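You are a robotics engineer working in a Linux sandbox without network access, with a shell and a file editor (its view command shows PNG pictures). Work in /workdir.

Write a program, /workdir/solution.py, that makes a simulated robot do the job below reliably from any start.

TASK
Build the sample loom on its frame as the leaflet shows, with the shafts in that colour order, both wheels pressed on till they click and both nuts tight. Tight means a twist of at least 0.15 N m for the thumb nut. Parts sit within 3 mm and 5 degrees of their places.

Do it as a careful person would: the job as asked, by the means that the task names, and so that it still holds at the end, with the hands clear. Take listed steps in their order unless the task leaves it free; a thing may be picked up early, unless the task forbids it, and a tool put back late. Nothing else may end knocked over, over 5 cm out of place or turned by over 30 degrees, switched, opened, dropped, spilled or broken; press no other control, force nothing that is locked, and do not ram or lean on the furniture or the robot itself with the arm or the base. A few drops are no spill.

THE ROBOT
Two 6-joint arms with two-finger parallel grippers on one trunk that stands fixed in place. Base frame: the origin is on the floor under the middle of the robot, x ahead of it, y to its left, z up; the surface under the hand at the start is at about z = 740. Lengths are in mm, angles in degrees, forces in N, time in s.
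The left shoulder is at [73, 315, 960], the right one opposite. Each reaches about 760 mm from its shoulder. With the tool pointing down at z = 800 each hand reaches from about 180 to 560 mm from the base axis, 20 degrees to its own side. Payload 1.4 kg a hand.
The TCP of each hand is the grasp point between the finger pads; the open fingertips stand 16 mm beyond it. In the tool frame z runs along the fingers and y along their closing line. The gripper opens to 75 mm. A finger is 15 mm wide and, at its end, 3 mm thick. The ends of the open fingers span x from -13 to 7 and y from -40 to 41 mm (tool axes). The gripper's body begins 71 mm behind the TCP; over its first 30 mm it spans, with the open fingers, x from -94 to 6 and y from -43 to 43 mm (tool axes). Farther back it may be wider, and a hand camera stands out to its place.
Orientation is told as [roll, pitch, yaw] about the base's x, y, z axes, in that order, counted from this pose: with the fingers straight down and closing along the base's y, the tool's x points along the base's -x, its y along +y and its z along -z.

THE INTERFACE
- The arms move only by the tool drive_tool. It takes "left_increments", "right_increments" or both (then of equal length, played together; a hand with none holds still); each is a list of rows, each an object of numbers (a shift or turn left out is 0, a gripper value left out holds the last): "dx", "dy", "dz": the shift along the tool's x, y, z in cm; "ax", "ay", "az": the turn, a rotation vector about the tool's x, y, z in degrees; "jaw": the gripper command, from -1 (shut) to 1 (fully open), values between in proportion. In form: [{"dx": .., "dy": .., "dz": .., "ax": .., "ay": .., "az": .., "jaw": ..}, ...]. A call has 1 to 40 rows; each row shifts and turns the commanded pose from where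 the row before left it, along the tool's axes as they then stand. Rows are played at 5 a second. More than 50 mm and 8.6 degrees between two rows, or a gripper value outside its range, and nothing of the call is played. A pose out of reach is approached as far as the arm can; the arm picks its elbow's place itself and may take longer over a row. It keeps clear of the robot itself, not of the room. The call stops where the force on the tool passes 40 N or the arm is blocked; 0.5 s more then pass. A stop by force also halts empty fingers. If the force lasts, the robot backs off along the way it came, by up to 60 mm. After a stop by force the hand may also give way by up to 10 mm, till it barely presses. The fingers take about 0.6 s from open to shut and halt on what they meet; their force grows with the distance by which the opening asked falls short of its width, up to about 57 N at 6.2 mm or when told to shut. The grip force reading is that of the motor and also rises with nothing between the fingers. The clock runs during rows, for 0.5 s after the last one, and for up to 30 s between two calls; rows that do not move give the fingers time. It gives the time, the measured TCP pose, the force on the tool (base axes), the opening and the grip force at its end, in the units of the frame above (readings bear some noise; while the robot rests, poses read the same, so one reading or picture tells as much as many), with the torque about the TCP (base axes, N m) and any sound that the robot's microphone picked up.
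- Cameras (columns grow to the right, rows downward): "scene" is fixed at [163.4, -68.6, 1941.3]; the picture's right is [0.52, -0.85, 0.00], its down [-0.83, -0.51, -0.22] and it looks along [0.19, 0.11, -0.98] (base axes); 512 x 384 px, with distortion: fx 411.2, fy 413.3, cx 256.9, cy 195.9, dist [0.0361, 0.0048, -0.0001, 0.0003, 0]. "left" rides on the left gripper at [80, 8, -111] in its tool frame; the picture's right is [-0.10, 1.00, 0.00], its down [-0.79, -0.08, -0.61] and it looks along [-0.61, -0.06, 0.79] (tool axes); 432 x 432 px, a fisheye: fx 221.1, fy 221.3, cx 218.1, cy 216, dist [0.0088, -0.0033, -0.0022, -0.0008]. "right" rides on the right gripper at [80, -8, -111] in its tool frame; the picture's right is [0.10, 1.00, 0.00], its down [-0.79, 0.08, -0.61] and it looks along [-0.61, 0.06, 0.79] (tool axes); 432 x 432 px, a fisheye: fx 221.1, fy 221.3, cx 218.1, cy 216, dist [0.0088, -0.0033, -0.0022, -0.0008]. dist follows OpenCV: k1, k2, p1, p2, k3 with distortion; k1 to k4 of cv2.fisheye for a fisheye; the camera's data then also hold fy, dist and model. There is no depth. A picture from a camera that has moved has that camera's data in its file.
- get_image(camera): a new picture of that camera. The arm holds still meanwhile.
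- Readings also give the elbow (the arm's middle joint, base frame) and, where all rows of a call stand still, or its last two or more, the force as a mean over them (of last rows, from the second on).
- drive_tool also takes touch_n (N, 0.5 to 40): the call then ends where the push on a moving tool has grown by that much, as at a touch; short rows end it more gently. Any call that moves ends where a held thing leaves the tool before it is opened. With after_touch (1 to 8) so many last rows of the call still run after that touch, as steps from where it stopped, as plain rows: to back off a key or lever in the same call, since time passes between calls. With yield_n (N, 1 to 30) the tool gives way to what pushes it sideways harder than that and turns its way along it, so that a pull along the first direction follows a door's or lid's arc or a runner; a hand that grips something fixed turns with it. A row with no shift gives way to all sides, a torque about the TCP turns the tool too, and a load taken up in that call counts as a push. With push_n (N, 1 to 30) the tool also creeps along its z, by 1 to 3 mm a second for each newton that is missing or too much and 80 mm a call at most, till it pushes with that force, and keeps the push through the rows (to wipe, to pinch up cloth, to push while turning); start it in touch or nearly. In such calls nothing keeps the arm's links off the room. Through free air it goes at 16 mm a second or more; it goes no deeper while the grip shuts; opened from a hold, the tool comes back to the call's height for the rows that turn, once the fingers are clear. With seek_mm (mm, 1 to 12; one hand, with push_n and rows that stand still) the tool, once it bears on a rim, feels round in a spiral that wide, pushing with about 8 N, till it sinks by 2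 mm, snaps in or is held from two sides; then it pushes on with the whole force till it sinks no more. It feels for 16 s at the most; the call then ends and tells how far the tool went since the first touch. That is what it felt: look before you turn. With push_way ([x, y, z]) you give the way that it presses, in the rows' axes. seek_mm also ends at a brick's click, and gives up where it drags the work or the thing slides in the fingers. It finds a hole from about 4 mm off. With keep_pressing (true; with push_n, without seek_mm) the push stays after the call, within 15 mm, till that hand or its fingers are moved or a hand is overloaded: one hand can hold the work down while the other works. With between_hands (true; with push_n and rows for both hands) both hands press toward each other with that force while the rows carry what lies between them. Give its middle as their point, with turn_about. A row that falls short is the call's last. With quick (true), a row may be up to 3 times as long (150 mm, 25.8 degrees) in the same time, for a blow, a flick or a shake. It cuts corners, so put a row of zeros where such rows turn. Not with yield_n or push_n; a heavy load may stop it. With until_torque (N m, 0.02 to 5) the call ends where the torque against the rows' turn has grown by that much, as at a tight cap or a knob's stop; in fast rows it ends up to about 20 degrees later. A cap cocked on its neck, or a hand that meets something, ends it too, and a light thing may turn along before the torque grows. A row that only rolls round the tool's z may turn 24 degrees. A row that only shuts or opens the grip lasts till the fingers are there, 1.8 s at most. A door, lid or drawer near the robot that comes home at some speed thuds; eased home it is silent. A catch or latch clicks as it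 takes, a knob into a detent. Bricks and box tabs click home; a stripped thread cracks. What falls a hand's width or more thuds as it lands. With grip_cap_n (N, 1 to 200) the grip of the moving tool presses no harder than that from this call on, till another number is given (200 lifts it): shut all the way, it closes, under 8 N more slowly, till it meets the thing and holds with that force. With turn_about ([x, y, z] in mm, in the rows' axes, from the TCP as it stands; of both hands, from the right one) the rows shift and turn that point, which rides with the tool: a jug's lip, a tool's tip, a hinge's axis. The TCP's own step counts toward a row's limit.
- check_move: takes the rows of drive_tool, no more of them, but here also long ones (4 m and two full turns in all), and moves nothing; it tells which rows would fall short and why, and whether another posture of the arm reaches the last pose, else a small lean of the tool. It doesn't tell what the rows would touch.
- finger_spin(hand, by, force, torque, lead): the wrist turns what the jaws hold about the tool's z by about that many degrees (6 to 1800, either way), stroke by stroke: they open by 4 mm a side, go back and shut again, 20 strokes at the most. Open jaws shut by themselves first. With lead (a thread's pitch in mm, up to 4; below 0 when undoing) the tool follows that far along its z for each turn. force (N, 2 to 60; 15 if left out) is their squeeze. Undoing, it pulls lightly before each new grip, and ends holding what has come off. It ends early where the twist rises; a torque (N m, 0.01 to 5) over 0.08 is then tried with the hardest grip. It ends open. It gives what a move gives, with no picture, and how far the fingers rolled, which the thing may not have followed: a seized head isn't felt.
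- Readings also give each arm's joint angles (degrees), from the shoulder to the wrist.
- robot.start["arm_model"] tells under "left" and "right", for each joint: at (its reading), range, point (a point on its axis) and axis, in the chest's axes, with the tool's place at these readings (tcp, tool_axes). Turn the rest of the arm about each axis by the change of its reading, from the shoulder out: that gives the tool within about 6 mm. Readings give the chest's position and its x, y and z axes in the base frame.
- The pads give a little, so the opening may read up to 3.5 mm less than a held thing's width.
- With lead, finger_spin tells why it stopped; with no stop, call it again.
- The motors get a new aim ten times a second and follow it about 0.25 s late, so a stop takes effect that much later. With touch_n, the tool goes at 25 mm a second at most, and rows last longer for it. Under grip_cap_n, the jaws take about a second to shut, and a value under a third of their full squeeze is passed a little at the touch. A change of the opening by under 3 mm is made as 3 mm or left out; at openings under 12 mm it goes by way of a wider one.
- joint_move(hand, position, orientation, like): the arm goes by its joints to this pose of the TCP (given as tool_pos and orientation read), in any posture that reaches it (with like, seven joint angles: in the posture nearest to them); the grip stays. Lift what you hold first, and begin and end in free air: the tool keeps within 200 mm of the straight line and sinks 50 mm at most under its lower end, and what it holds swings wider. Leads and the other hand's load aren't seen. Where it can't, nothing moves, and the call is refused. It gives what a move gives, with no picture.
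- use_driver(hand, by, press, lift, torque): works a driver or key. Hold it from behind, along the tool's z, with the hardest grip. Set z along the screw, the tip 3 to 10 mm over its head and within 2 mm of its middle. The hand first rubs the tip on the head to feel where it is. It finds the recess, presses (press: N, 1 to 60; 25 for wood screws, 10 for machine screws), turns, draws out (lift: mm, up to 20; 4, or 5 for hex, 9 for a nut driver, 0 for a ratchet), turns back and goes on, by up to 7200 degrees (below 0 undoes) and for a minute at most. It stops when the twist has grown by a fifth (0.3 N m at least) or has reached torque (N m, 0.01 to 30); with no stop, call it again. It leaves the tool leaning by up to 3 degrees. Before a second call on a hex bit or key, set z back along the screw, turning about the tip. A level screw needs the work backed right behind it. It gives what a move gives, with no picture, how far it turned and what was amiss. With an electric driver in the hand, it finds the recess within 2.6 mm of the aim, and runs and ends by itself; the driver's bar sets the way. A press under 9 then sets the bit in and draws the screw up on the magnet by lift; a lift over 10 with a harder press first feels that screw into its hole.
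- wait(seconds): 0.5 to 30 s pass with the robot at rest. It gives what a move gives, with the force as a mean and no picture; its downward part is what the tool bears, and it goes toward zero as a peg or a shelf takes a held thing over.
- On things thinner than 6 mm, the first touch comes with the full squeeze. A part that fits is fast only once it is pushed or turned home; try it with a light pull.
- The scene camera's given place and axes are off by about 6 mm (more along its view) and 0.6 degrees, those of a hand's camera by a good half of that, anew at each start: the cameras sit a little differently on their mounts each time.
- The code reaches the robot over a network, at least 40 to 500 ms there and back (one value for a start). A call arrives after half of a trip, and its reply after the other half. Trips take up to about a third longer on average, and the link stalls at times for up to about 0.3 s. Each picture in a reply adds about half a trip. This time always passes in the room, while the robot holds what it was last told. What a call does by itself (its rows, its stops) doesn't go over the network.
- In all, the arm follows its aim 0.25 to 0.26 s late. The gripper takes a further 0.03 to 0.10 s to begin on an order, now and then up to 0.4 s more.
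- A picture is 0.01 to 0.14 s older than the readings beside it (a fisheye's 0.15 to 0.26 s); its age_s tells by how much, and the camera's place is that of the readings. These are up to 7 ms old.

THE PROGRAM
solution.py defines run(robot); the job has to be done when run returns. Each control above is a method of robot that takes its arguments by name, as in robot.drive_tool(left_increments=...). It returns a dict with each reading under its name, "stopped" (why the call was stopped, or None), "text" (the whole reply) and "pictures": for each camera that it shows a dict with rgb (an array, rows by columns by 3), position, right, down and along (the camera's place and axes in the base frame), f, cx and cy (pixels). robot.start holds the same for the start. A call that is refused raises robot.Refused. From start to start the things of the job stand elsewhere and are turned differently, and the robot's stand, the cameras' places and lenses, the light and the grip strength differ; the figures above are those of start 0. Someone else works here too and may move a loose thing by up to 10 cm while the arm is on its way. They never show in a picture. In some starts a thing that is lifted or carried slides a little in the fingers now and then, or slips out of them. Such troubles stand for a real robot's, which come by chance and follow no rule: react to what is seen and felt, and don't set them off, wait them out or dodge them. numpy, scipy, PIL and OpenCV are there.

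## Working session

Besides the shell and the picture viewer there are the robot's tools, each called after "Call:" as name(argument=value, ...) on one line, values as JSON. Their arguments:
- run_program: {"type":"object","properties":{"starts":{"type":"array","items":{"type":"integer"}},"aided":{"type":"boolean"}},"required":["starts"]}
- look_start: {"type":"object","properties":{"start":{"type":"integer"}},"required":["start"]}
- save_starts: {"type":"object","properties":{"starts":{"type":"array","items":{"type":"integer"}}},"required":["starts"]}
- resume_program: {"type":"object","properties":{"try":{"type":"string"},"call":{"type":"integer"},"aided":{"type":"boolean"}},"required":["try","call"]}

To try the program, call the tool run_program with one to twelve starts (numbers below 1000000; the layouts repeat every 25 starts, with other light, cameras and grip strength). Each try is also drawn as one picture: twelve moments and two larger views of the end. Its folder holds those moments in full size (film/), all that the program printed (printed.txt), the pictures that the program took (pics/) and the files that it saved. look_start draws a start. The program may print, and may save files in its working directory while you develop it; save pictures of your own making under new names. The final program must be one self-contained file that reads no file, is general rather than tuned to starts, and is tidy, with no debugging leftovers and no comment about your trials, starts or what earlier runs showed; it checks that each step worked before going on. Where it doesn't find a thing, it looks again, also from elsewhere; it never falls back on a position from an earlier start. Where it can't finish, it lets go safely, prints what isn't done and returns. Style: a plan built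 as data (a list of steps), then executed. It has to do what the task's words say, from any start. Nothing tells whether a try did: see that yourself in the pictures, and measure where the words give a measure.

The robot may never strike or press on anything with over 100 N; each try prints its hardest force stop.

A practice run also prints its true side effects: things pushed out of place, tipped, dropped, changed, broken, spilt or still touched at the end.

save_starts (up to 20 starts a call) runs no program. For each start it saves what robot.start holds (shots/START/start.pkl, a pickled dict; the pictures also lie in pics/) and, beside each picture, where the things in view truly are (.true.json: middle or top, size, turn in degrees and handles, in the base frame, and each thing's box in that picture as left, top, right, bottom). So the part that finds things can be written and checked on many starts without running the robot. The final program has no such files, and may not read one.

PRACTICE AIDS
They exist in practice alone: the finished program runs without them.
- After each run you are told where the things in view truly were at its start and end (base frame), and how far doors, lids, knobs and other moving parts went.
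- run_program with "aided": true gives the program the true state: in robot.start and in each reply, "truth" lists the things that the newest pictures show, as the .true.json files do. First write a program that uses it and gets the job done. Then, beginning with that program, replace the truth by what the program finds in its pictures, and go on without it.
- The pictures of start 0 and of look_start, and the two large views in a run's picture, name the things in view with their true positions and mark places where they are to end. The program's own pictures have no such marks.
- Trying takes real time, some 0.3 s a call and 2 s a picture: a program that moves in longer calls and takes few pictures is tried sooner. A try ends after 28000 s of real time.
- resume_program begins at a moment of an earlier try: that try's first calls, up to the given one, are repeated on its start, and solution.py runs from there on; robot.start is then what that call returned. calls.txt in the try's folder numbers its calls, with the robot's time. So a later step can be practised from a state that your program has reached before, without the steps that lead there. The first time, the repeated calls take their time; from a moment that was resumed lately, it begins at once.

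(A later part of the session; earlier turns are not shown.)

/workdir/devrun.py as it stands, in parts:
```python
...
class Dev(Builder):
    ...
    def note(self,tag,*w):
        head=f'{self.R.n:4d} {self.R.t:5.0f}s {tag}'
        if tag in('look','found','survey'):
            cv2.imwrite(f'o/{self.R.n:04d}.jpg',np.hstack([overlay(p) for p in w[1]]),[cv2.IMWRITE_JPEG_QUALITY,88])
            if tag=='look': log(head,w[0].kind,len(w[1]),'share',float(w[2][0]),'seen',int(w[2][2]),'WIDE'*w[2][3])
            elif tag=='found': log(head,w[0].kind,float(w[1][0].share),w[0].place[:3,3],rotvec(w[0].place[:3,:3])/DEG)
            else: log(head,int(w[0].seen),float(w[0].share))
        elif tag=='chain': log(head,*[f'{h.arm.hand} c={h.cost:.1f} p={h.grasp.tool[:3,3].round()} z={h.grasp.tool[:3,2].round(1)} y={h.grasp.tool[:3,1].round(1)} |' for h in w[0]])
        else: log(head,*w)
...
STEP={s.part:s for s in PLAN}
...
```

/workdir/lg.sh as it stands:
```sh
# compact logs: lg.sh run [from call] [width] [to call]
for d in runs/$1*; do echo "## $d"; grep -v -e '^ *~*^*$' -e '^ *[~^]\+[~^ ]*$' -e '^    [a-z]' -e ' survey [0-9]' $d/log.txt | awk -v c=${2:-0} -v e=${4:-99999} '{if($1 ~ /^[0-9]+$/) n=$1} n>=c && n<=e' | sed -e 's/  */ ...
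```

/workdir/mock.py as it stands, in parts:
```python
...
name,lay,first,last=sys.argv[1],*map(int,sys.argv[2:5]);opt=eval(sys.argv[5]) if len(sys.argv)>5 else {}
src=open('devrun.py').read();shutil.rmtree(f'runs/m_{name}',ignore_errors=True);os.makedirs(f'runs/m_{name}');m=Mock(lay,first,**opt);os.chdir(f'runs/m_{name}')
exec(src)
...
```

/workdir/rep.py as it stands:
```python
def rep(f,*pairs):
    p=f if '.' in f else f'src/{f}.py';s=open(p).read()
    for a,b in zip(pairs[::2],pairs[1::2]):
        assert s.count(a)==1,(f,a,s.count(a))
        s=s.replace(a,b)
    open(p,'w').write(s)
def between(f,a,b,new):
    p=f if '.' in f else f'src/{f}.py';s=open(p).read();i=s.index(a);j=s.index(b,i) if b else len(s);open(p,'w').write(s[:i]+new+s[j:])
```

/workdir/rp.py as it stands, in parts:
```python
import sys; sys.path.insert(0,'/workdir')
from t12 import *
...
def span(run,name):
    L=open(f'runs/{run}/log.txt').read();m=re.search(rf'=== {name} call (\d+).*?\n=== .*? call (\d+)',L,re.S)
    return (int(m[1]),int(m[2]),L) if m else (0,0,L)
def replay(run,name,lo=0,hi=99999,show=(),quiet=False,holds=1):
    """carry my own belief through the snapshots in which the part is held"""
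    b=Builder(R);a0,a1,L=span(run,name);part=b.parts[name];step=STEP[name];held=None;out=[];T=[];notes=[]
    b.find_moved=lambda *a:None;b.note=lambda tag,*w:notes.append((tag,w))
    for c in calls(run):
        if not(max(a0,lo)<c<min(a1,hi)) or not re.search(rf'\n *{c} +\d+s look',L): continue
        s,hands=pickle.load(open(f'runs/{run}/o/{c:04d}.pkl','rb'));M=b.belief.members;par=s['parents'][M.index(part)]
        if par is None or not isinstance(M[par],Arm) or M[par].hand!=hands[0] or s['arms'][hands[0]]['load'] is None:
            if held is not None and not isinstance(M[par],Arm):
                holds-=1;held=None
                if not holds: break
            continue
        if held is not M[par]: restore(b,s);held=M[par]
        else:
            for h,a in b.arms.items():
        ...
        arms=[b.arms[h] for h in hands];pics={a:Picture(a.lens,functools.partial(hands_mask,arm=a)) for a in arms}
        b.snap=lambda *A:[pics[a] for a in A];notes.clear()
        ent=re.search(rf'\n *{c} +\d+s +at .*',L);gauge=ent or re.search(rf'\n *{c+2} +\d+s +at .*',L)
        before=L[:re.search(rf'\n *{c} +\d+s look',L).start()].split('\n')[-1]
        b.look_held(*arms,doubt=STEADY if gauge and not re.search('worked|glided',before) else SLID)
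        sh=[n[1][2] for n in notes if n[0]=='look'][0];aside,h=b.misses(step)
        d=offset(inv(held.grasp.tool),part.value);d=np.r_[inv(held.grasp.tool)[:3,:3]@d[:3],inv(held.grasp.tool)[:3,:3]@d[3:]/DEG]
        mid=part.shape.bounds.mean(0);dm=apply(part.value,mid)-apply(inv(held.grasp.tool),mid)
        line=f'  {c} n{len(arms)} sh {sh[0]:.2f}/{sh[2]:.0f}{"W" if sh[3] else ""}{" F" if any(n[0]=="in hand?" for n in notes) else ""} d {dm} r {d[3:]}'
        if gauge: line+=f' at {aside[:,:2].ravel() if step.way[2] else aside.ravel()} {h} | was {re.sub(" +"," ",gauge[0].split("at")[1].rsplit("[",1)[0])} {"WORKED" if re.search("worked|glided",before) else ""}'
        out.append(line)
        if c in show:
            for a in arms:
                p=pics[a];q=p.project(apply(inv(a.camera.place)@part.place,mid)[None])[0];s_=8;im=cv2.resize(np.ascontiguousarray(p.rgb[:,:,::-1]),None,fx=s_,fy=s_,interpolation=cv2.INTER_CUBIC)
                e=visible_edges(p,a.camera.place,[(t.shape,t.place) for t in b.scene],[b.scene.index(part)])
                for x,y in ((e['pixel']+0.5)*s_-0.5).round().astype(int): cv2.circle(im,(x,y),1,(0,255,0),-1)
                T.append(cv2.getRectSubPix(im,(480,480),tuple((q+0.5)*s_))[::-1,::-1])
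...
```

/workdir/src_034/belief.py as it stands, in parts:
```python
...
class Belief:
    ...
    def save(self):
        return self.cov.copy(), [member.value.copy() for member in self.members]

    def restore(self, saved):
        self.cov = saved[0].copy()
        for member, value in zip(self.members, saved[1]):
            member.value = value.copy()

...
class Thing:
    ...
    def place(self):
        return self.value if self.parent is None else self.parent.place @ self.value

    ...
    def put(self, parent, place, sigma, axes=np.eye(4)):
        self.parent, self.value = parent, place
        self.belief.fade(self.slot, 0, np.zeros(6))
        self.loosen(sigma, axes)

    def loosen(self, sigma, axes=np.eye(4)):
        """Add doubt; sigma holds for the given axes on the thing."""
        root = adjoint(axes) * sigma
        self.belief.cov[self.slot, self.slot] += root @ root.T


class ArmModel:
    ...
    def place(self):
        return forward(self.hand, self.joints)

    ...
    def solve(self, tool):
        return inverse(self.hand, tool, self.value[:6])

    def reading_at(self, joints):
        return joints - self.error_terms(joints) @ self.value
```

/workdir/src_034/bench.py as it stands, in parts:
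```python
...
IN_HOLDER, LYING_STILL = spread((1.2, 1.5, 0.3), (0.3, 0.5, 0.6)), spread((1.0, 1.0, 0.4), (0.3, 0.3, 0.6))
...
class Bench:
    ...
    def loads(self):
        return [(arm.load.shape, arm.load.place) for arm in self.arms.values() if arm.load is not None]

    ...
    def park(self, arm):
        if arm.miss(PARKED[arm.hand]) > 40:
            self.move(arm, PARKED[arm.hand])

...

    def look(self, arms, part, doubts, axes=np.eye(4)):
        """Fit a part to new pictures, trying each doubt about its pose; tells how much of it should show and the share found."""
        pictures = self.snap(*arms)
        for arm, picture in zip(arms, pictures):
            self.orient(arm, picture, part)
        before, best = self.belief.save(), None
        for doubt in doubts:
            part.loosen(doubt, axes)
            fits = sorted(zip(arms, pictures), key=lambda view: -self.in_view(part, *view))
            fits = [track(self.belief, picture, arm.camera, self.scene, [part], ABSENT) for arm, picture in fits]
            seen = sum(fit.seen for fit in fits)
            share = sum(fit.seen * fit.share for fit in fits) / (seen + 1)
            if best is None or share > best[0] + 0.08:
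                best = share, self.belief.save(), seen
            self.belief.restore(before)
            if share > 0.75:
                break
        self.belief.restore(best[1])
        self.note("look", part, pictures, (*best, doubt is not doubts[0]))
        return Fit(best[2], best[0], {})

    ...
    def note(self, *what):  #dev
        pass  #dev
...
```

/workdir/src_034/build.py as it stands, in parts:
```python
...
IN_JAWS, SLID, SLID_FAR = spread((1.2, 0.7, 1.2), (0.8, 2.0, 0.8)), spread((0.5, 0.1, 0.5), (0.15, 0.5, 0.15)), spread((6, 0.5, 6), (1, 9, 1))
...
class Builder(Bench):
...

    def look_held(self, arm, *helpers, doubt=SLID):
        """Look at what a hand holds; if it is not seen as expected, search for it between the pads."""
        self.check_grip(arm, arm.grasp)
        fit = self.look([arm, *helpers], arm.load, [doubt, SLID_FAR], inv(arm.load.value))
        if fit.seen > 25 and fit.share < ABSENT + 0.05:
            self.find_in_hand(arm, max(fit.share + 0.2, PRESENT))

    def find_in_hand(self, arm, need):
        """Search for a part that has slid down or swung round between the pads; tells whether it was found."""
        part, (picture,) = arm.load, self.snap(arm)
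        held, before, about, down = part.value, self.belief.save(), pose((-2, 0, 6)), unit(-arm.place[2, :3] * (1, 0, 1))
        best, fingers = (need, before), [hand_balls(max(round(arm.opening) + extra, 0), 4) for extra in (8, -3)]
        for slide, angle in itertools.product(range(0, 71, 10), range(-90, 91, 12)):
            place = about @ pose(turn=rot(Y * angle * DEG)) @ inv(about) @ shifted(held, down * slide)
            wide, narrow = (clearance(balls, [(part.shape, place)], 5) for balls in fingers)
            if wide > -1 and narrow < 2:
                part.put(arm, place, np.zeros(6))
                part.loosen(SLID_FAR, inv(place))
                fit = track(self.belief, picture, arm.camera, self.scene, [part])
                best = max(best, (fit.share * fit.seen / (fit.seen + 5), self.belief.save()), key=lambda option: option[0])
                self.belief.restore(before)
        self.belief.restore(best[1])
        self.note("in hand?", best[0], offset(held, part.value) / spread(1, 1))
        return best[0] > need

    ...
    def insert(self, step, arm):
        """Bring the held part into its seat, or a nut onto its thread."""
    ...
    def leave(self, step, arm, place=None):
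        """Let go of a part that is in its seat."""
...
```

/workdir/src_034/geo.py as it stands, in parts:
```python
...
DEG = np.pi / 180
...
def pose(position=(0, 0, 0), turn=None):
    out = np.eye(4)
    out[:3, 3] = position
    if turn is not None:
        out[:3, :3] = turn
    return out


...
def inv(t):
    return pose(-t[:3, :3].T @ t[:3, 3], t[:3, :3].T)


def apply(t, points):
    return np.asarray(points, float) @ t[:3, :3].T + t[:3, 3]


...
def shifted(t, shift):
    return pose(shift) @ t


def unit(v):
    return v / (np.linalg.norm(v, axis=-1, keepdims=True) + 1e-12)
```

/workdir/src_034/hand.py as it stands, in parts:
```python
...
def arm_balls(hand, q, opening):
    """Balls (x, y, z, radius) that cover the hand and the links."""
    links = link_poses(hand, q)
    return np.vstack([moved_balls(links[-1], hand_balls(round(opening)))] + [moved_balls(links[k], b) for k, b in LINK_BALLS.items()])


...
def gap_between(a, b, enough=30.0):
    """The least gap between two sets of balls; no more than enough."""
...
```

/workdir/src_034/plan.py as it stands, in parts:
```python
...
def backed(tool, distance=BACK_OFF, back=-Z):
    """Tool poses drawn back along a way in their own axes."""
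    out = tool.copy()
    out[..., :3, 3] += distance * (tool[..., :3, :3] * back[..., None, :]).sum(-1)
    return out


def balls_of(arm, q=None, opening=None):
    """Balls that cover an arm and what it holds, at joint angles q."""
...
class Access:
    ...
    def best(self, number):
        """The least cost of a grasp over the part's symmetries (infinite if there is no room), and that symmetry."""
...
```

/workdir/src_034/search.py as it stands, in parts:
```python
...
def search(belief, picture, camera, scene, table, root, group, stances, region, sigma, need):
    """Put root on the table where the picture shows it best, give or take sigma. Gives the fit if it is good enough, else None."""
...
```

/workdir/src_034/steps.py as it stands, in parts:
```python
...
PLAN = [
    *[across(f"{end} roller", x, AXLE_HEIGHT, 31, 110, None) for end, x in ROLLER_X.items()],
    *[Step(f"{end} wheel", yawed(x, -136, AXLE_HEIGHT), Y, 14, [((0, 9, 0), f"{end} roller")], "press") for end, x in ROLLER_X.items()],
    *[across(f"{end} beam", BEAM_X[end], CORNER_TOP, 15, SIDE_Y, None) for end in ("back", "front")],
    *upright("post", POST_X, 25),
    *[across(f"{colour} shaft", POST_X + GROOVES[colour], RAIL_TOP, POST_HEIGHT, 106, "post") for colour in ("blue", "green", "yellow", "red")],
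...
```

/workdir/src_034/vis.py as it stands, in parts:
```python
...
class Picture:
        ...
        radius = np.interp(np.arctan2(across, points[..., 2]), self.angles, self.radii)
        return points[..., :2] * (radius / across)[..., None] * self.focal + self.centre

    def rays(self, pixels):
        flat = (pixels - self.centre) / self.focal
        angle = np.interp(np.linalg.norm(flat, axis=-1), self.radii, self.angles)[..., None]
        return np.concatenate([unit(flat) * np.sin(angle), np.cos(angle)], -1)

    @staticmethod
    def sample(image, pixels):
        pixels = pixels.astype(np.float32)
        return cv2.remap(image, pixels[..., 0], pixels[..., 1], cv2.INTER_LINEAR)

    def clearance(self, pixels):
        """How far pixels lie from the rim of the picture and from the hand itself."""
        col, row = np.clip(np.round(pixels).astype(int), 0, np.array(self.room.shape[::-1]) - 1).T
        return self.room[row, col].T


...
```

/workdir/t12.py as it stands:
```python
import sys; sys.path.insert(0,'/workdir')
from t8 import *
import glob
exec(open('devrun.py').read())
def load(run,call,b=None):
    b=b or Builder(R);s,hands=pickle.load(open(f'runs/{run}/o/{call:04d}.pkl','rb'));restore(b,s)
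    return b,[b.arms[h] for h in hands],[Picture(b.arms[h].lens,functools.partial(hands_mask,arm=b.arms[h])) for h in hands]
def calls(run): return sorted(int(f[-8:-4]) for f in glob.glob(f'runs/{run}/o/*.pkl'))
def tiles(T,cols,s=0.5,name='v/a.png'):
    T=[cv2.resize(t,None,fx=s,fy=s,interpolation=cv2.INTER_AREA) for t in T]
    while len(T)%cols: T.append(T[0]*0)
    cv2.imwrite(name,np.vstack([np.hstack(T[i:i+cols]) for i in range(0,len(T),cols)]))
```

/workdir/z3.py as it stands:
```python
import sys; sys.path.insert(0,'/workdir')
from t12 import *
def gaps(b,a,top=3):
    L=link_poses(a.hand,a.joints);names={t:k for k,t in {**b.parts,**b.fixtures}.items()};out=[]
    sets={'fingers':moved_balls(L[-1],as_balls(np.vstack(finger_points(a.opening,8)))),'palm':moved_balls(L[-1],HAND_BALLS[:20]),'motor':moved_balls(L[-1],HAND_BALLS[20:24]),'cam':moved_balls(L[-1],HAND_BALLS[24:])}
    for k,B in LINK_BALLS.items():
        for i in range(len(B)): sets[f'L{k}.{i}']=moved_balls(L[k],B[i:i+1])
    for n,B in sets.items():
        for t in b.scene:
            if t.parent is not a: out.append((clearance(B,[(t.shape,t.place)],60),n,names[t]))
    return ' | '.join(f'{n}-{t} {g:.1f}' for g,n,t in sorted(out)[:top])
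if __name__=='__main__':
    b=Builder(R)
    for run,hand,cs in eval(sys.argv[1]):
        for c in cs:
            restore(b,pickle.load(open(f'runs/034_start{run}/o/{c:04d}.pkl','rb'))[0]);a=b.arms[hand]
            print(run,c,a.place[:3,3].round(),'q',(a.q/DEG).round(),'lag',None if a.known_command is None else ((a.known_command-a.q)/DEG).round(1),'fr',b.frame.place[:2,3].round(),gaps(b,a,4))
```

```bash
cd /workdir; cat > /tmp/e.py <<'E'
from rep import *
rep('bench','''    def look(self, arms, part, doubts, axes=np.eye(4)):
        """Fit a part to new pictures, trying each doubt about its pose; tells how much of it should show and the share found."""
''','''    def look(self, arms, part, doubts, axes=np.eye(4), slides=()):
        """Fit a part to new pictures, trying each doubt about its pose and each slide; tells how much should show and the share found."""
''','''        for doubt in doubts:
            part.loosen(doubt, axes)
''','''        for doubt, slide in [(doubt, np.zeros(3)) for doubt in doubts] + [(doubts[-1], slide) for slide in slides]:
            part.value = shifted(part.value, slide)
            part.loosen(doubt, axes)
''','''                best = share, self.belief.save(), seen
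''','''                best = share, self.belief.save(), seen
                how = ("", "WIDE", f"SLID {slide}")[(doubt is not doubts[0]) + bool(slide.any())]  #dev
''','''            if share > 0.75:
''','''            if best[0] > (0.8 if slides and doubt is doubts[-1] else 0.75):
''','''(*best, doubt is not doubts[0])''','(*best, how)')
rep('build','''        fit = self.look([arm, *helpers], arm.load, [doubt, SLID_FAR], inv(arm.load.value))
''','''        slides = [self.downward(arm) * slide for slide in (11, 22)] * (arm.load.kind not in ("nut", "wheel"))
        fit = self.look([arm, *helpers], arm.load, [doubt, SLID_FAR], inv(arm.load.value), slides)
''','''    def look_held(''','''    @staticmethod
    def downward(arm):
        """The way (tool axes) in which its weight would slide a part along the pads."""
        return unit(-arm.place[2, :3] * (1, 0, 1))

    def look_held(''','''pose((-2, 0, 6)), unit(-arm.place[2, :3] * (1, 0, 1))''','''pose((-2, 0, 6)), self.downward(arm)''')
rep('devrun.py',"'WIDE'*w[2][3]","w[2][3]")
rep('rp.py','{"W" if sh[3] else ""}',' {sh[3]}')
E
export OMP_NUM_THREADS=1 OPENBLAS_NUM_THREADS=1
PYTHONPATH=. python3 /tmp/e.py; python3 rp.py "[(71,'left post',0,9999,(),False,2)]"; grep -n "def shifted" -A5 src/geo.py;  grep -n "def unit" -A3 src/geo.py
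```

```text
034_start71 left post
  498 n1 sh 0.78/56 SLID [6.9 0.  8.6] d [14.2  0.4  8.6] r [-0.5  0.8  0.2]
  506 n1 sh 0.86/61  d [14.4  0.4  8.2] r [-0.4  0.8  0.2]
  512 n2 sh 0.71/148  d [14.4  0.4  8.3] r [-0.5  1.   0.1] at [-0.1  0.1 -0.1  0.1] [12.7 13.1] | was  [[-0.4 0.1] [-0.4 0.3]] [27.9 28.1]  
  519 n2 sh 0.70/139  d [15.8  0.4  6.8] r [-0.5  2.5  0. ] at [-0.4 -0.2 -0.4  0. ] [1.7 1.1] | was  [[-0.3 -0.1] [-0.3 0.2]] [16.6 15.9]  WORKED
  525 n2 sh 0.70/138  d [15.8  0.3  6.8] r [-0.6  2.6  0. ] at [-0.6 -0.1 -0.6 -0.2] [13.  12.9] | was  [[-0.7 -0.2] [-0.7 -0.2]] [28.1 28. ]  
  532 n2 sh 0.72/132  d [16.7  0.3  5.3] r [-0.6  4.  -0.1] at [-0.2 -0.1 -0.2  0.2] [1.7 1.2] | was  [[-0.2 -0.1] [-0.2 0.3]] [16.1 15.6]  WORKED
  537 n1 sh 0.84/62  d [16.9  0.3  5.2] r [-0.5  4.3 -0.1]
  542 n1 sh 0.85/61  d [16.8  0.2  5.3] r [-0.5  4.2 -0. ]
  549 n2 sh 0.75/171  d [16.9  0.3  5.4] r [-0.6  4.1 -0.1] at [-0.5  0.  -0.5  0. ] [7.8 7.9] | was  [[-0.6 0. ] [-0.6 0.2]] [27.4 27.6]  
  569 n2 sh 0.77/169  d [16.8  0.1  5.7] r [-0.5  4.1 -0.2] at [-0.5  0.5 -0.5  0.2] [10.2 10.1] | was  [[-0.5 0.7] [-0.5 0.6]] [30. 29.9]  WORKED
  588 n1 sh 0.90/58  d [16.7 -0.   5.5] r [-0.4  4.2 -0.3]
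58:def shifted(t, shift):
59-    return pose(shift) @ t
60-
61-
62-def unit(v):
63-    return v / (np.linalg.norm(v, axis=-1, keepdims=True) + 1e-12)
62:def unit(v):
63-    return v / (np.linalg.norm(v, axis=-1, keepdims=True) + 1e-12)
```

```bash
cd /workdir; export OMP_NUM_THREADS=1 OPENBLAS_NUM_THREADS=1; rm -rf /tmp/w1; mkdir /tmp/w1; cp -r src t8.py t12.py rp.py devrun.py /tmp/w1/; ln -s /workdir/runs /workdir/shots /workdir/v /tmp/w1/; cd /tmp/w1; sed -i "s#/workdir'#/tmp/w1'#" rp.py t12.py
(python3 rp.py "[(s,p.part,0,9999,(),False,3) for s in (52,56,58) for p in PLAN if 'nut' not in p.part and 'wheel' not in p.part]" > /tmp/a.txt 2>&1 &  python3 rp.py "[(s,p.part,0,9999,(),False,3) for s in (60,64,67) for p in PLAN if 'nut' not in p.part and 'wheel' not in p.part]" > /tmp/b.txt 2>&1 &) ; cd /workdir; sh lg.sh 034_start61 140 170 330 | grep -v ">> jump" | head -60; sh lg.sh 034_start71 150 170 240 | grep -v ">> jump" | head -40
```

```text
## runs/034_start61
 142 309s look wheel 1 share 0.53 seen 15 WIDE
 143 314s closing [-0 1.2 1.9 0.1 -0.1 -0 ] [0 0 0.2 -0.2 0.1 0 ]
 147 320s look wheel 1 share 0.55 seen 24 WIDE
 147 320s chain right c=0.0 p=[0 -4 1] z=[-0 0.5 -0.9] y=[-1 -0 -0] | left c=0.5 p=[5 0 -17] z=[-0.5 0 0.9] y=[0 1 0] | right c=3.2 p=[0 -0 5] z=[0 0 -1] y=[1 0 0] |
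 >> drive_tool heard: thud
 >> stopped drive_tool stopped in row 10 (right hand): the held thing left the tool; the commanded pose is now the measured one
 148 333s TROUBLE it slipped out of the right hand
 >> joint_move heard: thud
 154 342s look wheel 1 share 0.12 seen 35 WIDE
 157 347s found wheel 0.39 [376.2 27 937.7] [16.4 40.9 -43.7]
 163 362s found wheel 0.30 [376.2 27 937.7] [16.4 40.9 -43.7]
 172 384s found wheel 0.29 [376.2 27 937.6] [16.4 40.9 -43.7]
 177 396s found wheel 0.36 [376.2 27 937.5] [16.4 40.9 -43.7]
 181 411s found wheel 0.15 [376.2 27 937.6] [16.4 40.9 -43.7]
 188 434s found wheel 0.36 [376.1 27 937.7] [16.4 40.9 -43.7]
 192 448s found wheel 0.56 [349 212.3 765.7] [62.1 -73.2 60.9]
 198 464s look wheel 1 share 0.11 seen 26 WIDE
 198 464s TROUBLE did not find it
 202 472s look wheel 1 share 0.14 seen 48 WIDE
 208 487s found wheel 0.44 [376.1 26.9 938.2] [16.4 40.9 -43.7]
 212 500s found wheel 0.46 [376 26.9 938.2] [16.4 40.8 -43.7]
 216 508s found wheel 0.34 [376 26.9 938.3] [16.4 40.8 -43.7]
 220 522s found wheel 0.44 [376 26.9 938.3] [16.4 40.8 -43.7]
 224 539s found wheel 0.43 [376 26.9 938.3] [16.4 40.8 -43.7]
 228 557s found wheel 0.46 [376 27 938.3] [16.4 40.8 -43.7]
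 232 569s found wheel 0.00 [376 27 938.3] [16.4 40.8 -43.7]
 232 569s TROUBLE did not find it
 235 581s look wheel 1 share 0.10 seen 23 WIDE
 240 594s found wheel 0.60 [463 107.9 764.4] [0.2 0.6 49.6]
 243 603s look wheel 1 share 0.29 seen 6 WIDE
 249 620s found wheel 0.32 [463 107.8 764.4] [0.2 0.6 49.6]
 252 626s found wheel 0.37 [463 107.8 764.4] [0.2 0.6 49.6]
 256 638s found wheel 0.27 [376 27 938.3] [16.4 40.8 -43.7]
 261 657s found wheel 0.07 [375.9 27 938.4] [16.4 40.8 -43.7]
 264 666s found wheel 0.40 [375.9 27 938.4] [16.4 40.8 -43.7]
 269 688s found wheel 0.78 [328.7 204.8 767.3] [68.9 -69.2 67.6]
 274 702s look wheel 1 share 0.19 seen 30 WIDE
 274 702s TROUBLE did not find it
 281 717s look wheel 1 share 0.12 seen 49 WIDE
 286 724s found wheel 0.45 [375.9 27 938.4] [16.4 40.8 -43.7]
 294 743s found wheel 0.39 [375.9 27 938.5] [16.4 40.8 -43.7]
 300 756s found wheel 0.59 [323.2 127 766.5] [0.7 0.5 91.1]
 303 764s look wheel 1 share 0.34 seen 26 WIDE
 306 771s look wheel 1 share 0.31 seen 27 WIDE
 311 785s found wheel 0.36 [375.9 27 938.7] [16.4 40.8 -43.7]
 315 802s found wheel 0.00 [375.9 27 938.7] [16.4 40.8 -43.7]
 319 815s found wheel 0.38 [375.9 27 938.7] [16.4 40.8 -43.7]
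 324 835s found wheel 0.26 [375.9 27 938.6] [16.4 40.8 -43.7]
 324 835s TROUBLE did not find it
=== end call 325 t 847 real 1725 cpu 196
UNDONE {'front wheel': 'did not find it', 'back wheel': 'not begun', 'back beam': 'not begun', 'front beam': 'not begun', 'left post': 'not begun', 'right post': 'not beg
## runs/034_start71
 150 304s look roller 2 share 0.85 seen 114 
 150 304s seated? [[-0.2 -2.3 0 ] [1.3 -2.3 0 ]] [0.2 -1.2] 114.69 0.85
=== front wheel call 150 t 304 real 629 cpu 45
 150 304s chain right c=16.3 p=[3 -12 10] z=[-0.2 0.5 -0.8] y=[-1 0 0.3] |
 158 340s look wheel 1 share 0.75 seen 17 WIDE
 161 345s look wheel 1 share 0.75 seen 10 
 162 350s closing [0.3 -0.8 -0.4 -0 -0 -0.2] [0 -0.1 -0 -0.1 -0 0.1]
 166 355s look wheel 1 share 0.05 seen 16 WIDE
 166 355s chain right c=0.0 p=[3 -12 10] z=[-0.2 0.5 -0.8] y=[-1 0 0.3] |
 >> stopped drive_tool stopped in row 1 (right hand): the held thing left the tool; the commanded pose is now the measured one
 167 357s TROUBLE it slipped out of the right hand
 176 375s look wheel 1 share 0.75 seen 40 
 176 375s chain right c=16.5 p=[3 -12 10] z=[-0.2 0.5 -0.8] y=[-1 0 0.3] |
 184 406s look wheel 1 share 0.73 seen 17 WIDE
 187 411s look wheel 1 share 0.72 seen 7 WIDE
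 188 417s closing [0.8 0.2 0.8 -0.1 0.1 0.6] [0.1 -0 -0.1 0.1 -0 0.2]
 192 422s look wheel 1 share 0.54 seen 26 WIDE
 192 422s chain right c=0.0 p=[3 -12 9] z=[-0.2 0.5 -0.9] y=[-1 0 0.3] |
 200 435s look wheel 1 share 0.68 seen 32 WIDE
 207 452s look wheel 2 share 0.69 seen 47 WIDE
 207 452s at [[-1.2 0 -2.1]] [20.3]
 211 457s look wheel 2 share 0.61 seen 52 WIDE
 211 457s at [[-1 0 -1]] [21.3]
 215 463s look wheel 2 share 0.61 seen 53 WIDE
 215 463s at [[-0.4 0 0.2]] [21.1]
 216 468s entered [[-0.1 0 -0.1]] [5.5]
 217 469s glided [[-0.4 0 -0.1]] [-0.1]
 220 470s look wheel 2 share 0.74 seen 45 WIDE
 220 470s at [[-0.2 0 -0 ]] [0]
 226 478s look wheel 2 share 0.74 seen 68 WIDE
 226 478s seated? [[-0.2 0 0.1]] [0.6] 68.33 0.74
 226 478s chain right c=2.4 p=[11 9 21] z=[0 0.3 -1 ] y=[0.3 0.9 0.3] |
 232 494s look wheel 1 share 0.65 seen 35 WIDE
 235 499s look wheel 1 share 0.64 seen 33 WIDE
 236 504s closing [-0.4 -1.1 0.8 -0 0.2 -0.1] [0.3 -0 -0.2 0.2 0.2 0.1]
 >> drive_tool heard: snap
 237 510s pinch 50.00 16.00
 237 510s pinch 50.00 16.00
 237 510s pinch 50.00 16.00
```

```bash
cd /workdir; grep -h -B2 "held up" runs/034_start*/log.txt | cut -c1-160; sed -n 320,327p runs/034_start66/calls.txt | cut -c1-400; cat src/kin.py; cat /tmp/a.txt /tmp/b.txt | grep -B1 -A1 SLID | cut -c1-150
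```

```text
 319   647s look beam 1 share 0.81 seen 29 
 319   647s chain right c=0.0 p=[ -0. -42.  18.] z=[-0.  0. -1.] y=[ 1. -0. -0.] |
 323   658s TROUBLE something held up the right arm
--
 824  1602s look nut 1 share 0.72 seen 36 WIDE
 824  1602s chain right c=5.6 p=[-5.  5. 20.] z=[ 0.4 -0.4 -0.8] y=[0.7 0.7 0. ] |
 829  1622s TROUBLE something held up the right arm
--
 601  1290s found post 0.32 [ 513.6 -118.6  986.7] [  5.9 -46.2 -61.7]
 604  1308s found post 0.34 [ 513.6 -118.6  986.6] [  5.9 -46.2 -61.7]
 608  1335s TROUBLE something held up the right arm
 611  1346s TROUBLE something held up the left arm
--
 714  1978s TROUBLE did not find it
 718  2020s found post 0.20 [ 513.8 -117.9  987.2] [  5.7 -46.2 -61.6]
 720  2041s TROUBLE something held up the right arm
   >> jump right [-0.2 -0.1  0. ]
=== end call 722 t 2046 real 3902 cpu 639 joi 32/45/31 dri 385/2537/1849 wai 132/261/166 get 173/366/0
UNDONE {'left post': 'something held up the right arm', 'right post': 'not begun', 'blue shaft': 'not begun', 'green shaft': 'not begun', 'yellow shaft': 'not b
320 649.9 s drive_tool
321 651.6 s drive_tool
322 654.7 s drive_tool
323 657.7 s drive_tool
324 658.9 s drive_tool
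325 660.1 s wait
326 660.3 s get_image
327 669.5 s drive_tool
from geo import *

# ---------------------------------------------------------------- the arms' kinematics
SIDE = {"left": -1, "right": 1}
JOINT_MIN = np.array([-148, -88, 2, -88, 2, -118]) * DEG
JOINT_MAX = np.array([173, 118, 175, 88, 178, 118]) * DEG
SHOULDER_OUT, UPPER_ARM, FOREARM, WRIST = 20.0, 264.0, (245.0, 60.0), 74.0
FLANGE_TO_TOOL = pose((166.3, 0, -44), [[0, 0, 1], [0, 1, 0], [-1, 0, 0]])
TOOL_TO_FLANGE = inv(FLANGE_TO_TOOL)


def arm_base(hand):
    return np.array([60.0, -300.0 * SIDE[hand], 960.0])


def link_poses(hand, q):
    """The pose of each link, at its joint, and last that of the tool."""
    s = SIDE[hand]
    steps = [(arm_base(hand), Z * s * q[0]), (X * SHOULDER_OUT, Y * q[1]), (Z * UPPER_ARM, Y * (q[2] - np.pi / 2)),
             (X * FOREARM[0] + Z * FOREARM[1], Y * q[3]), (X * WRIST, Z * s * (np.pi / 2 - q[4])), (X * 0, X * s * q[5])]
    links = [np.eye(4)]
    for position, turn in steps:
        links.append(links[-1] @ pose(position, rot(turn)))
    return links[1:] + [links[-1] @ FLANGE_TO_TOOL]


def forward(hand, q):
    return link_poses(hand, q)[-1]


def jacobian(hand, q):
    """The tool's shift and turn, in base axes, for each joint."""
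    *links, tool = link_poses(hand, q)
    s = SIDE[hand]
    axes = np.array([link[:3, :3] @ a for link, a in zip(links, (Z * s, Y, Y, Y, -Z * s, X * s))])
    return np.c_[np.cross(axes, tool[:3, 3] - np.array([link[:3, 3] for link in links])), axes].T


def inverse(hand, tool, offsets):
    """Joint angles for tool poses, and the margin (degrees) left to the limits of joints that read less by the offsets."""
    s = SIDE[hand]
    flange = tool @ TOOL_TO_FLANGE
    x, y, z = np.moveaxis(flange[..., :3, 3] - arm_base(hand), -1, 0)
    heading = np.arctan2(y, x)
    cos, sin = np.cos(heading)[..., None], np.sin(heading)[..., None]
    ahead, across = cos * flange[..., 0, :] + sin * flange[..., 1, :], cos * flange[..., 1, :] - sin * flange[..., 0, :]
    pitch, swing = np.arctan2(-flange[..., 2, 0], ahead[..., 0]), np.arcsin(np.clip(across[..., 0], -1, 1))
    roll = np.arctan2(-across[..., 2], across[..., 1])
    out, up = np.hypot(x, y) - SHOULDER_OUT - WRIST * np.cos(pitch), z + WRIST * np.sin(pitch)
    span, fore = np.hypot(out, up), np.hypot(*FOREARM)
    bend = np.arccos(np.clip((span ** 2 - UPPER_ARM ** 2 - fore ** 2) / (2 * UPPER_ARM * fore), -1, 1))
    shoulder = np.arctan2(out, up) - np.arctan2(fore * np.sin(bend), UPPER_ARM + fore * np.cos(bend))
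    elbow = bend + np.arctan2(FOREARM[1], FOREARM[0])
    q = np.stack([s * heading, shoulder, elbow, pitch + np.pi / 2 - shoulder - elbow, np.pi / 2 - s * swing, s * roll], -1)
    return q, np.minimum(np.minimum(q - offsets - JOINT_MIN, JOINT_MAX + offsets - q).min(-1) / DEG, (UPPER_ARM + fore - span) / 2)
```

```bash
cd /workdir; cat > /tmp/e.py <<'E'
from rep import *
between('bench','    def withdraw(','    def park(','''    def way_out(self, arm):
        """The shift that best frees an empty hand, backward or upward, without bringing it nearer to anything that is close."""
        bodies, other, options = self.bodies() + self.loads(), arm_balls(arm.other.hand, arm.other.joints, arm.other.opening), []

        def gaps(balls):
            return np.array([clearance(balls, [body], 9) for body in bodies])

        first = gaps(balls_of(arm))
        for share in (0, 0.35, 0.65, 1):
            way, lost = unit(share * Z - (1 - share) * arm.place[:3, 2]), 0.0
            for distance in range(0, 121, 8):
                q, margin = arm.solve(shifted(arm.place, way * distance))
                balls = balls_of(arm, q)
                if distance and (margin < 1 or gaps(balls).min() < min(first.min(), 2.5) - 1 or gap_between(balls, other) < 6):
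                    break
                lost = max(lost, (first - gaps(balls)).max() - 0.7)
                room = min(clearance(balls, bodies, 14), clearance(balls_of(arm, q, 0), bodies, 14))
                options.append((distance + 20 * share * (distance > 0) + 35 * lost - 12 * room, way * distance))
        return min(options, key=lambda option: option[0])[1]

    def withdraw(self, arm):
        """Draw an empty hand out till nothing is between or close beside its fingers."""
        for _ in range(3):
            shift = self.way_out(arm)
            self.note("out", shift @ arm.place[:3, :3], clearance(balls_of(arm, None, 0), self.bodies()))
            if np.linalg.norm(shift) > 1:
                arm.glide(shifted(arm.place, shift))
            if np.linalg.norm(shift) < 1 or clearance(balls_of(arm, None, 0), self.bodies() + self.loads()) > 9:
                break

''')
E
PYTHONPATH=. python3 /tmp/e.py; cat > w1.py <<'E'
import sys; sys.path.insert(0,'/workdir')
from rp import *
b=Builder(R)
for run in map(int,sys.argv[1].split(',')):
  run=f'034_start{run}'
  for step in PLAN:
    if len(sys.argv)>2 and not any(w in step.part for w in sys.argv[2:]): continue
    a0,a1,L=span(run,step.part)
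    if not a0: continue
    seg=L[L.index(f'=== {step.part} call'):]
    m=re.search(r'\n *(\d+) +\d+s +at [^\n]*\n(?:[^\n]*(?:>>|look)[^\n]*\n)* *\d+ +\d+s (seated|sweep)',seg)
    if not m or int(m[1])>a1: continue
    c=max(k for k in calls(run) if k<=int(m[1]));restore(b,pickle.load(open(f'runs/{run}/o/{c:04d}.pkl','rb'))[0]);part=b.parts[step.part];arm=part.parent
    if not isinstance(arm,Arm): continue
    out=[]
    def glide(tool,*a,arm=arm):
        out.append(f'{(tool-arm.place)[:3,3]@arm.place[:3,:3]}');arm.q=arm.reading_at(arm.solve(tool)[0]);out.append(f'gap {clearance(balls_of(arm,None,0),b.bodies()):.0f}/{clearance(balls_of(arm),b.bodies()):.0f}')
    def play(path,opening=None,arm=arm,**k): arm.opening=opening
    arm.glide=glide;arm.play=play;arm.relax=lambda:None;arm.known_command=arm.q
    t=time.time();b.leave(step,arm);print(run[-2:],step.part,arm.hand,'z',arm.place[:3,2],'open %.0f'%(arm.opening-arm.grasp.width),*out,'%.1fs'%(time.time()-t))
E
export OMP_NUM_THREADS=1 OPENBLAS_NUM_THREADS=1; python3 w1.py 52,56,58,60,64,66,67,71,73 "back beam"; python3 w1.py 58,60,52
```

```text
52 back beam left z [ 1.   0.1 -0. ] open 8 0.3s
56 back beam left z [ 1.  -0.2 -0. ] open 8 0.2s
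58 back beam left z [ 1.  -0.1 -0. ] open 8 [  0.   0. -40.] gap 6/6 [-0.  16.  -0.3] gap 15/14 0.7s
60 back beam right z [-0.   0.3 -0.9] open 16 [  0.   0. -32.] gap 16/17 0.3s
64 back beam left z [ 1. -0. -0.] open 8 0.2s
66 back beam left z [ 1.   0.1 -0. ] open 7 0.1s
67 back beam left z [ 1.   0.2 -0. ] open 8 0.1s
71 back beam left z [ 1.   0.2 -0. ] open 8 0.3s
73 back beam left z [ 1.   0.2 -0. ] open 8 [  0.  -0. -32.] gap 5/5 [ -0.1 -14.   -7.7] gap 16/16 0.8s
58 front roller right z [ 0.5 -0.1 -0.9] open 16 [ -0.  -0. -56.] gap 18/25 0.3s
58 back roller right z [ 0.7 -0.  -0.7] open 16 [ -0.   0. -40.] gap 16/23 0.3s
58 front wheel right z [-0.3 -0.  -1. ] open 15 [  0.  -0. -64.] gap 30/20 0.4s
58 back wheel right z [ 0.2  0.5 -0.9] open 12 [ -0.   0. -48.] gap 20/29 0.4s
58 back beam left z [ 1.  -0.1 -0. ] open 8 [  0.   0. -40.] gap 6/6 [-0.  16.  -0.3] gap 15/14 0.7s
58 front beam right z [-0. -0. -1.] open 16 [  0.   0. -32.] gap 16/18 0.6s
58 left post left z [ 0.5 -0.  -0.9] open 17 [  0.   0. -64.] gap 16/19 0.4s
58 right post left z [ 0.9 -0.  -0.4] open 17 [  0.  -0. -40.] gap 15/17 0.4s
58 blue shaft right z [ 0.8 -0.  -0.5] open 18 [  0.   0. -48.] gap 19/20 0.4s
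58 green shaft right z [ 1. -0. -0.] open 18 [  0.  -0. -40.] gap 16/18 0.5s
58 yellow shaft left z [ 1.  -0.  -0.2] open 18 [ -0.  -0. -48.] gap 20/22 0.4s
58 red shaft left z [ 0.8 -0.  -0.6] open 18 [  0.  -0. -48.] gap 18/20 0.4s
58 castle top right z [ 0.8 -0.  -0.6] open 15 [-11.7  -0.1 -38.3] gap 17/20 0.5s
58 right nut left z [ 0.5 -0.6 -0.6] open 15 [ -0.  -0. -32.] gap 15/19 0.3s
58 left nut left z [ 0.6 -0.  -0.8] open 16 [ -0.   0. -40.] gap 23/14 0.4s
58 left beater arm left z [ 0.6 -0.  -0.8] open 16 [ -0.   0. -56.] gap 19/23 0.3s
58 right beater arm left z [ 0.9 -0.  -0.5] open 16 [-19.   -0.  -52.7] gap 18/20 0.3s
58 reed right z [ 0.   0.4 -0.9] open 7 [ -0.  -0. -40.] gap 21/15 0.4s
58 beater cap right z [-0.  0. -1.] open 7 [ -0.  -0. -48.] gap 14/16 0.2s
60 front roller right z [ 0.3 -0.  -1. ] open 16 [  0.   0. -48.] gap 19/26 0.6s
60 back roller right z [ 0.7 -0.  -0.7] open 16 [  0.  -0. -48.] gap 18/22 0.4s
60 front wheel right z [-0.1  0.9 -0.5] open 15 [  0.   0. -40.] gap 20/24 0.4s
60 back wheel right z [ 0.2  0.7 -0.7] open 16 [ -0.  -0. -48.] gap 19/28 0.4s
60 back beam right z [-0.   0.3 -0.9] open 16 [  0.   0. -32.] gap 16/17 0.3s
60 front beam right z [-0. -0. -1.] open 16 [ -0.   0. -32.] gap 15/17 0.4s
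60 left post left z [ 0.5 -0.  -0.9] open 17 [ -0.   0. -64.] gap 17/23 0.4s
60 right post left z [ 0.8  0.  -0.6] open 17 [-16.2   0.  -53.6] gap 16/21 0.4s
60 blue shaft right z [1. 0. 0.] open 18 [ -0.  -0. -40.] gap 16/19 0.5s
60 green shaft right z [ 0.9  0.  -0.5] open 18 [ -0.  -0. -48.] gap 20/22 0.4s
60 yellow shaft right z [ 0.9  0.  -0.5] open 18 [  0.  -0. -48.] gap 19/21 0.5s
60 red shaft left z [ 0.8  0.  -0.6] open 18 [  0.  -0. -48.] gap 19/21 0.4s
60 castle top right z [ 0.6  0.  -0.8] open 15 [  0.  -0. -40.] gap 15/16 0.5s
60 right nut left z [ 0.7 -0.2 -0.7] open 15 [ -0.  -0. -32.] gap 13/20 0.3s
60 left nut left z [ 0.8 -0.2 -0.6] open 15 [ -0.  -0. -24.] gap 14/18 0.4s
60 left beater arm left z [ 0.6  0.  -0.8] open 16 [  0.  -0. -48.] gap 15/19 0.4s
60 right beater arm left z [ 0.6  0.  -0.8] open 16 [  0.   0. -56.] gap 17/21 0.5s
60 reed left z [-0.  -0.3 -0.9] open 7 [ -0.   0. -48.] gap 22/16 0.5s
60 beater cap right z [-0. -0. -1.] open 7 [  0.   0. -40.] gap 18/15 0.3s
52 front roller right z [ 0.2  0.  -1. ] open 16 [  0.   0. -48.] gap 21/28 0.7s
52 back roller right z [ 0.7 -0.  -0.7] open 16 [ -0.   0. -48.] gap 18/25 0.4s
52 front wheel right z [-0.2  0.6 -0.8] open 15 [ -0.  -0. -40.] gap 14/24 0.5s
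52 back wheel right z [ 0.2  0.5 -0.9] open 12 [ -0.  -0. -48.] gap 20/29 0.5s
52 back beam left z [ 1.   0.1 -0. ] open 8 0.3s
52 front beam right z [-0. -0. -1.] open 16 [ -0.   0. -32.] gap 15/17 0.4s
52 left post left z [ 0.6 -0.  -0.8] open 17 [  0.  -0. -64.] gap 19/21 0.4s
52 right post right z [ 0.5 -0.  -0.9] open 17 [  0.   0. -56.] gap 14/20 0.4s
52 blue shaft right z [ 0.9 -0.  -0.4] open 18 [ -0.   0. -48.] gap 20/22 0.4s
52 green shaft right z [ 1. -0. -0.] open 18 [  0.   0. -40.] gap 17/19 0.4s
52 yellow shaft left z [ 1. -0. -0.] open 18 [ -0.  -0. -40.] gap 16/18 0.4s
52 red shaft left z [ 0.9 -0.  -0.4] open 18 [  0.   0. -48.] gap 21/23 0.3s
52 castle top right z [ 0.7 -0.  -0.7] open 16 [-11.4   0.1 -38.3] gap 15/19 0.4s
52 right nut right z [ 0.3  0.3 -0.9] open 15 [  0.  -0. -32.] gap 16/21 0.3s
52 left nut left z [ 0.7 -0.  -0.7] open 15 [-16.7  -0.  -27.3] gap 20/16 0.4s
52 left beater arm left z [ 0.6 -0.  -0.8] open 16 [ -0.   0. -56.] gap 16/20 0.5s
52 right beater arm left z [ 1.  -0.  -0.2] open 16 [ -0.   0. -48.] gap 18/20 0.3s
52 reed right z [-0.   0.3 -0.9] open 7 [ -0.  -0. -48.] gap 21/16 0.5s
52 beater cap right z [-0. -0. -1.] open 7 [  0.   0. -48.] gap 17/17 0.3s
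```

```bash
cd /workdir; cat > w2.py <<'E'
import sys; sys.path.insert(0,'/workdir')
from rp import *
from z3 import gaps
b=Builder(R);step=STEP['back beam']
for run,c in ((52,385),(66,370),(67,393),(58,0)):
    run=f'034_start{run}'
    if not c: continue
    restore(b,pickle.load(open(f'runs/{run}/o/{c:04d}.pkl','rb'))[0]);part=b.parts[step.part];arm=part.parent;w=arm.grasp.width
    part.put(b.frame,inv(b.frame.place)@part.place,LYING_STILL);arm.load=None;P=arm.place;print(run,apply(inv(b.frame.place),P[:3,3]),(inv(b.frame.place)@P)[:3,:3].round(2).tolist(),arm.opening)
    arm.opening=w+8
    for d in range(0,60,8):
        q,m=arm.solve(backed(P,d));arm.q=arm.reading_at(q);print('  ',d,'%.1f'%m,(q/DEG).round(),gaps(b,arm,4))
E
export OMP_NUM_THREADS=1 OPENBLAS_NUM_THREADS=1; python3 w2.py;  cat /tmp/a.txt /tmp/b.txt | grep -B1 -A1 SLID | cut -c1-150; pgrep -f rp.py
```

```text
034_start52 [146.7  -3.4 110.1] [[0.16, 0.01, 0.99], [-0.99, 0.0, 0.16], [-0.0, -1.0, 0.01]] 17.5
   0 16.5 [ 45.  84.  55. -47. 143.  91.] fingers-back roller 1.4 | fingers-back beam 3.5 | cam-frame 6.8 | L3.0-front roller 9.6
   8 18.8 [ 46.  83.  58. -49. 144.  91.] fingers-back beam 3.5 | fingers-back roller 5.4 | L3.0-front roller 6.8 | cam-frame 6.8
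   16 21.1 [ 47.  82.  60. -50. 144.  91.] fingers-back beam 3.5 | L3.0-front roller 4.9 | cam-frame 6.7 | fingers-back roller 9.4
   24 23.4 [ 47.  81.  63. -52. 145.  91.] fingers-back beam 3.5 | L3.0-front roller 4.0 | cam-frame 6.7 | L3.1-front roller 9.2
   32 25.0 [ 48.  80.  65. -53. 146.  91.] L3.0-front roller 4.1 | cam-frame 6.6 | L3.1-front roller 6.7 | fingers-back beam 7.5
   40 24.9 [ 49.  79.  67. -54. 147.  91.] L3.1-front roller 5.1 | L3.0-front roller 5.3 | cam-frame 6.4 | L2.5-frame 7.6
   48 24.9 [ 49.  78.  69. -55. 147.  91.] L3.1-front roller 4.4 | cam-frame 6.4 | L2.5-frame 7.0 | L3.0-front roller 7.5
   56 24.8 [ 50.  77.  71. -57. 148.  91.] L3.1-front roller 4.7 | L2.5-frame 6.2 | cam-frame 6.3 | L3.1-frame 7.1
034_start66 [145.5  -1.6 110.2] [[0.17, 0.01, 0.99], [-0.99, 0.0, 0.17], [0.0, -1.0, 0.01]] 17.3
   0 15.9 [ 54.  84.  54. -47. 151.  91.] fingers-back roller 2.1 | fingers-back beam 3.2 | cam-frame 6.9 | L3.1-frame 7.7
   8 17.7 [ 55.  83.  56. -49. 152.  91.] fingers-back beam 3.2 | fingers-back roller 6.0 | cam-frame 6.8 | L3.0-front roller 7.9
   16 19.5 [ 55.  82.  59. -50. 153.  91.] fingers-back beam 3.3 | L3.0-front roller 5.4 | cam-frame 6.8 | L3.1-frame 8.6
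   24 21.3 [ 56.  81.  61. -51. 153.  91.] fingers-back beam 3.4 | L3.0-front roller 3.7 | cam-frame 6.7 | L3.1-frame 9.1
   32 23.0 [ 57.  80.  63. -52. 154.  91.] L3.0-front roller 3.1 | cam-frame 6.7 | L2.5-frame 7.5 | L3.1-front roller 8.5
   40 22.2 [ 58.  79.  64. -53. 155.  91.] L3.0-front roller 3.5 | L2.5-frame 4.6 | L3.1-front roller 5.9 | cam-frame 6.6
   48 21.4 [ 58.  79.  66. -54. 156.  91.] L2.5-frame 2.6 | L3.1-front roller 4.2 | L3.0-front roller 4.9 | cam-frame 6.4
   56 20.7 [ 59.  78.  68. -55. 156.  91.] L2.5-frame 0.5 | L3.1-front roller 3.4 | cam-frame 6.3 | L3.0-front roller 7.2
034_start67 [144.4  -0.4 109.5] [[0.16, 0.01, 0.99], [-0.99, -0.0, 0.16], [0.0, -1.0, 0.01]] 17.6
   0 22.1 [ 45.  81.  62. -52. 144.  91.] fingers-back roller 1.8 | fingers-back beam 3.7 | cam-frame 6.5 | L3.0-front roller 7.8
   8 24.4 [ 45.  80.  64. -53. 145.  91.] fingers-back beam 3.7 | L3.0-front roller 5.1 | fingers-back roller 5.5 | cam-frame 6.5
   16 26.6 [ 46.  79.  66. -54. 145.  91.] L3.0-front roller 3.4 | fingers-back beam 3.7 | cam-frame 6.4 | L3.1-frame 9.5
   24 28.8 [ 47.  78.  68. -56. 146.  91.] L3.0-front roller 2.7 | fingers-back beam 3.7 | cam-frame 6.4 | L3.1-front roller 7.4
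   32 30.0 [ 47.  77.  71. -57. 147.  91.] L3.0-front roller 3.1 | L3.1-front roller 5.0 | cam-frame 6.4 | L2.5-frame 6.9
   40 30.0 [ 48.  76.  72. -58. 147.  91.] L3.1-front roller 3.5 | L3.0-front roller 4.5 | L2.5-frame 5.3 | cam-frame 6.3
   48 29.2 [ 49.  76.  74. -59. 148.  91.] L3.1-front roller 3.0 | L2.5-frame 4.1 | cam-frame 6.2 | L3.1-frame 6.8
   56 28.2 [ 50.  75.  76. -60. 149.  91.] L3.1-frame 3.2 | L2.5-frame 3.2 | L3.1-front roller 3.5 | cam-frame 6.1
  1387 n1 sh 0.84/41  d [ 0.9  0.  -1.6] r [-0.2  0.4  0.3]
  1394 n1 sh 0.73/36 SLID [7.  0.  8.5] d [ 2.9 -0.3  2.4] r [ 0.  -3.8  0.2]
  1401 n2 sh 0.76/73  d [ 1.8 -0.1 -0.6] r [-0.3 -0.9  0.2] at [2.8 0.2 2.8 0.3] [28.  28.2] | was  [[1.8 0.2] [1.8 0.3]] [29.5 29.5]  
--
  1502 n2 sh 0.66/163  d [-0.7 -0.  -2.1] r [ 0.1  0.2 -0.3] at [ 1.1 -0.9  0.5 -0.9] [100.3 100.7] | was  [[ 1.7 -0.9] [ 0.5 -0.9]] [100.8 100.6]  
  1506 n2 sh 0.71/162 SLID [ 3.7 -0.  10.4] d [-0.7  0.8 -1.3] r [-0.1  0.6 -0.7] at [-3.2 -1.5 -1.2 -1.5] [ 98.9 101.2] | was  [[-0.8 -1.6] [-1. -1.6
  1514 n2 sh 0.66/73 SLID [ 3.8 -0.  10.3] d [-0.  -0.2 -2.3] r [ 0.8  0.1 -0.8] at [0.8 1.2 2.8 1.2] [-0.  -1.1] | was  [[1.3 1.6] [1.7 1.6]] [-0.1 -
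034_start52 beater cap
--
034_start60 back beam
  320 n1 sh 0.80/24 SLID [-3.8  0.  10.3] d [-1.2  0.7  3.4] r [-0.1  0.7 -0.2]
  326 n1 sh 0.89/44  d [-0.5  0.5  1.7] r [-0.1 -0.5 -0. ]
20374
20375
```

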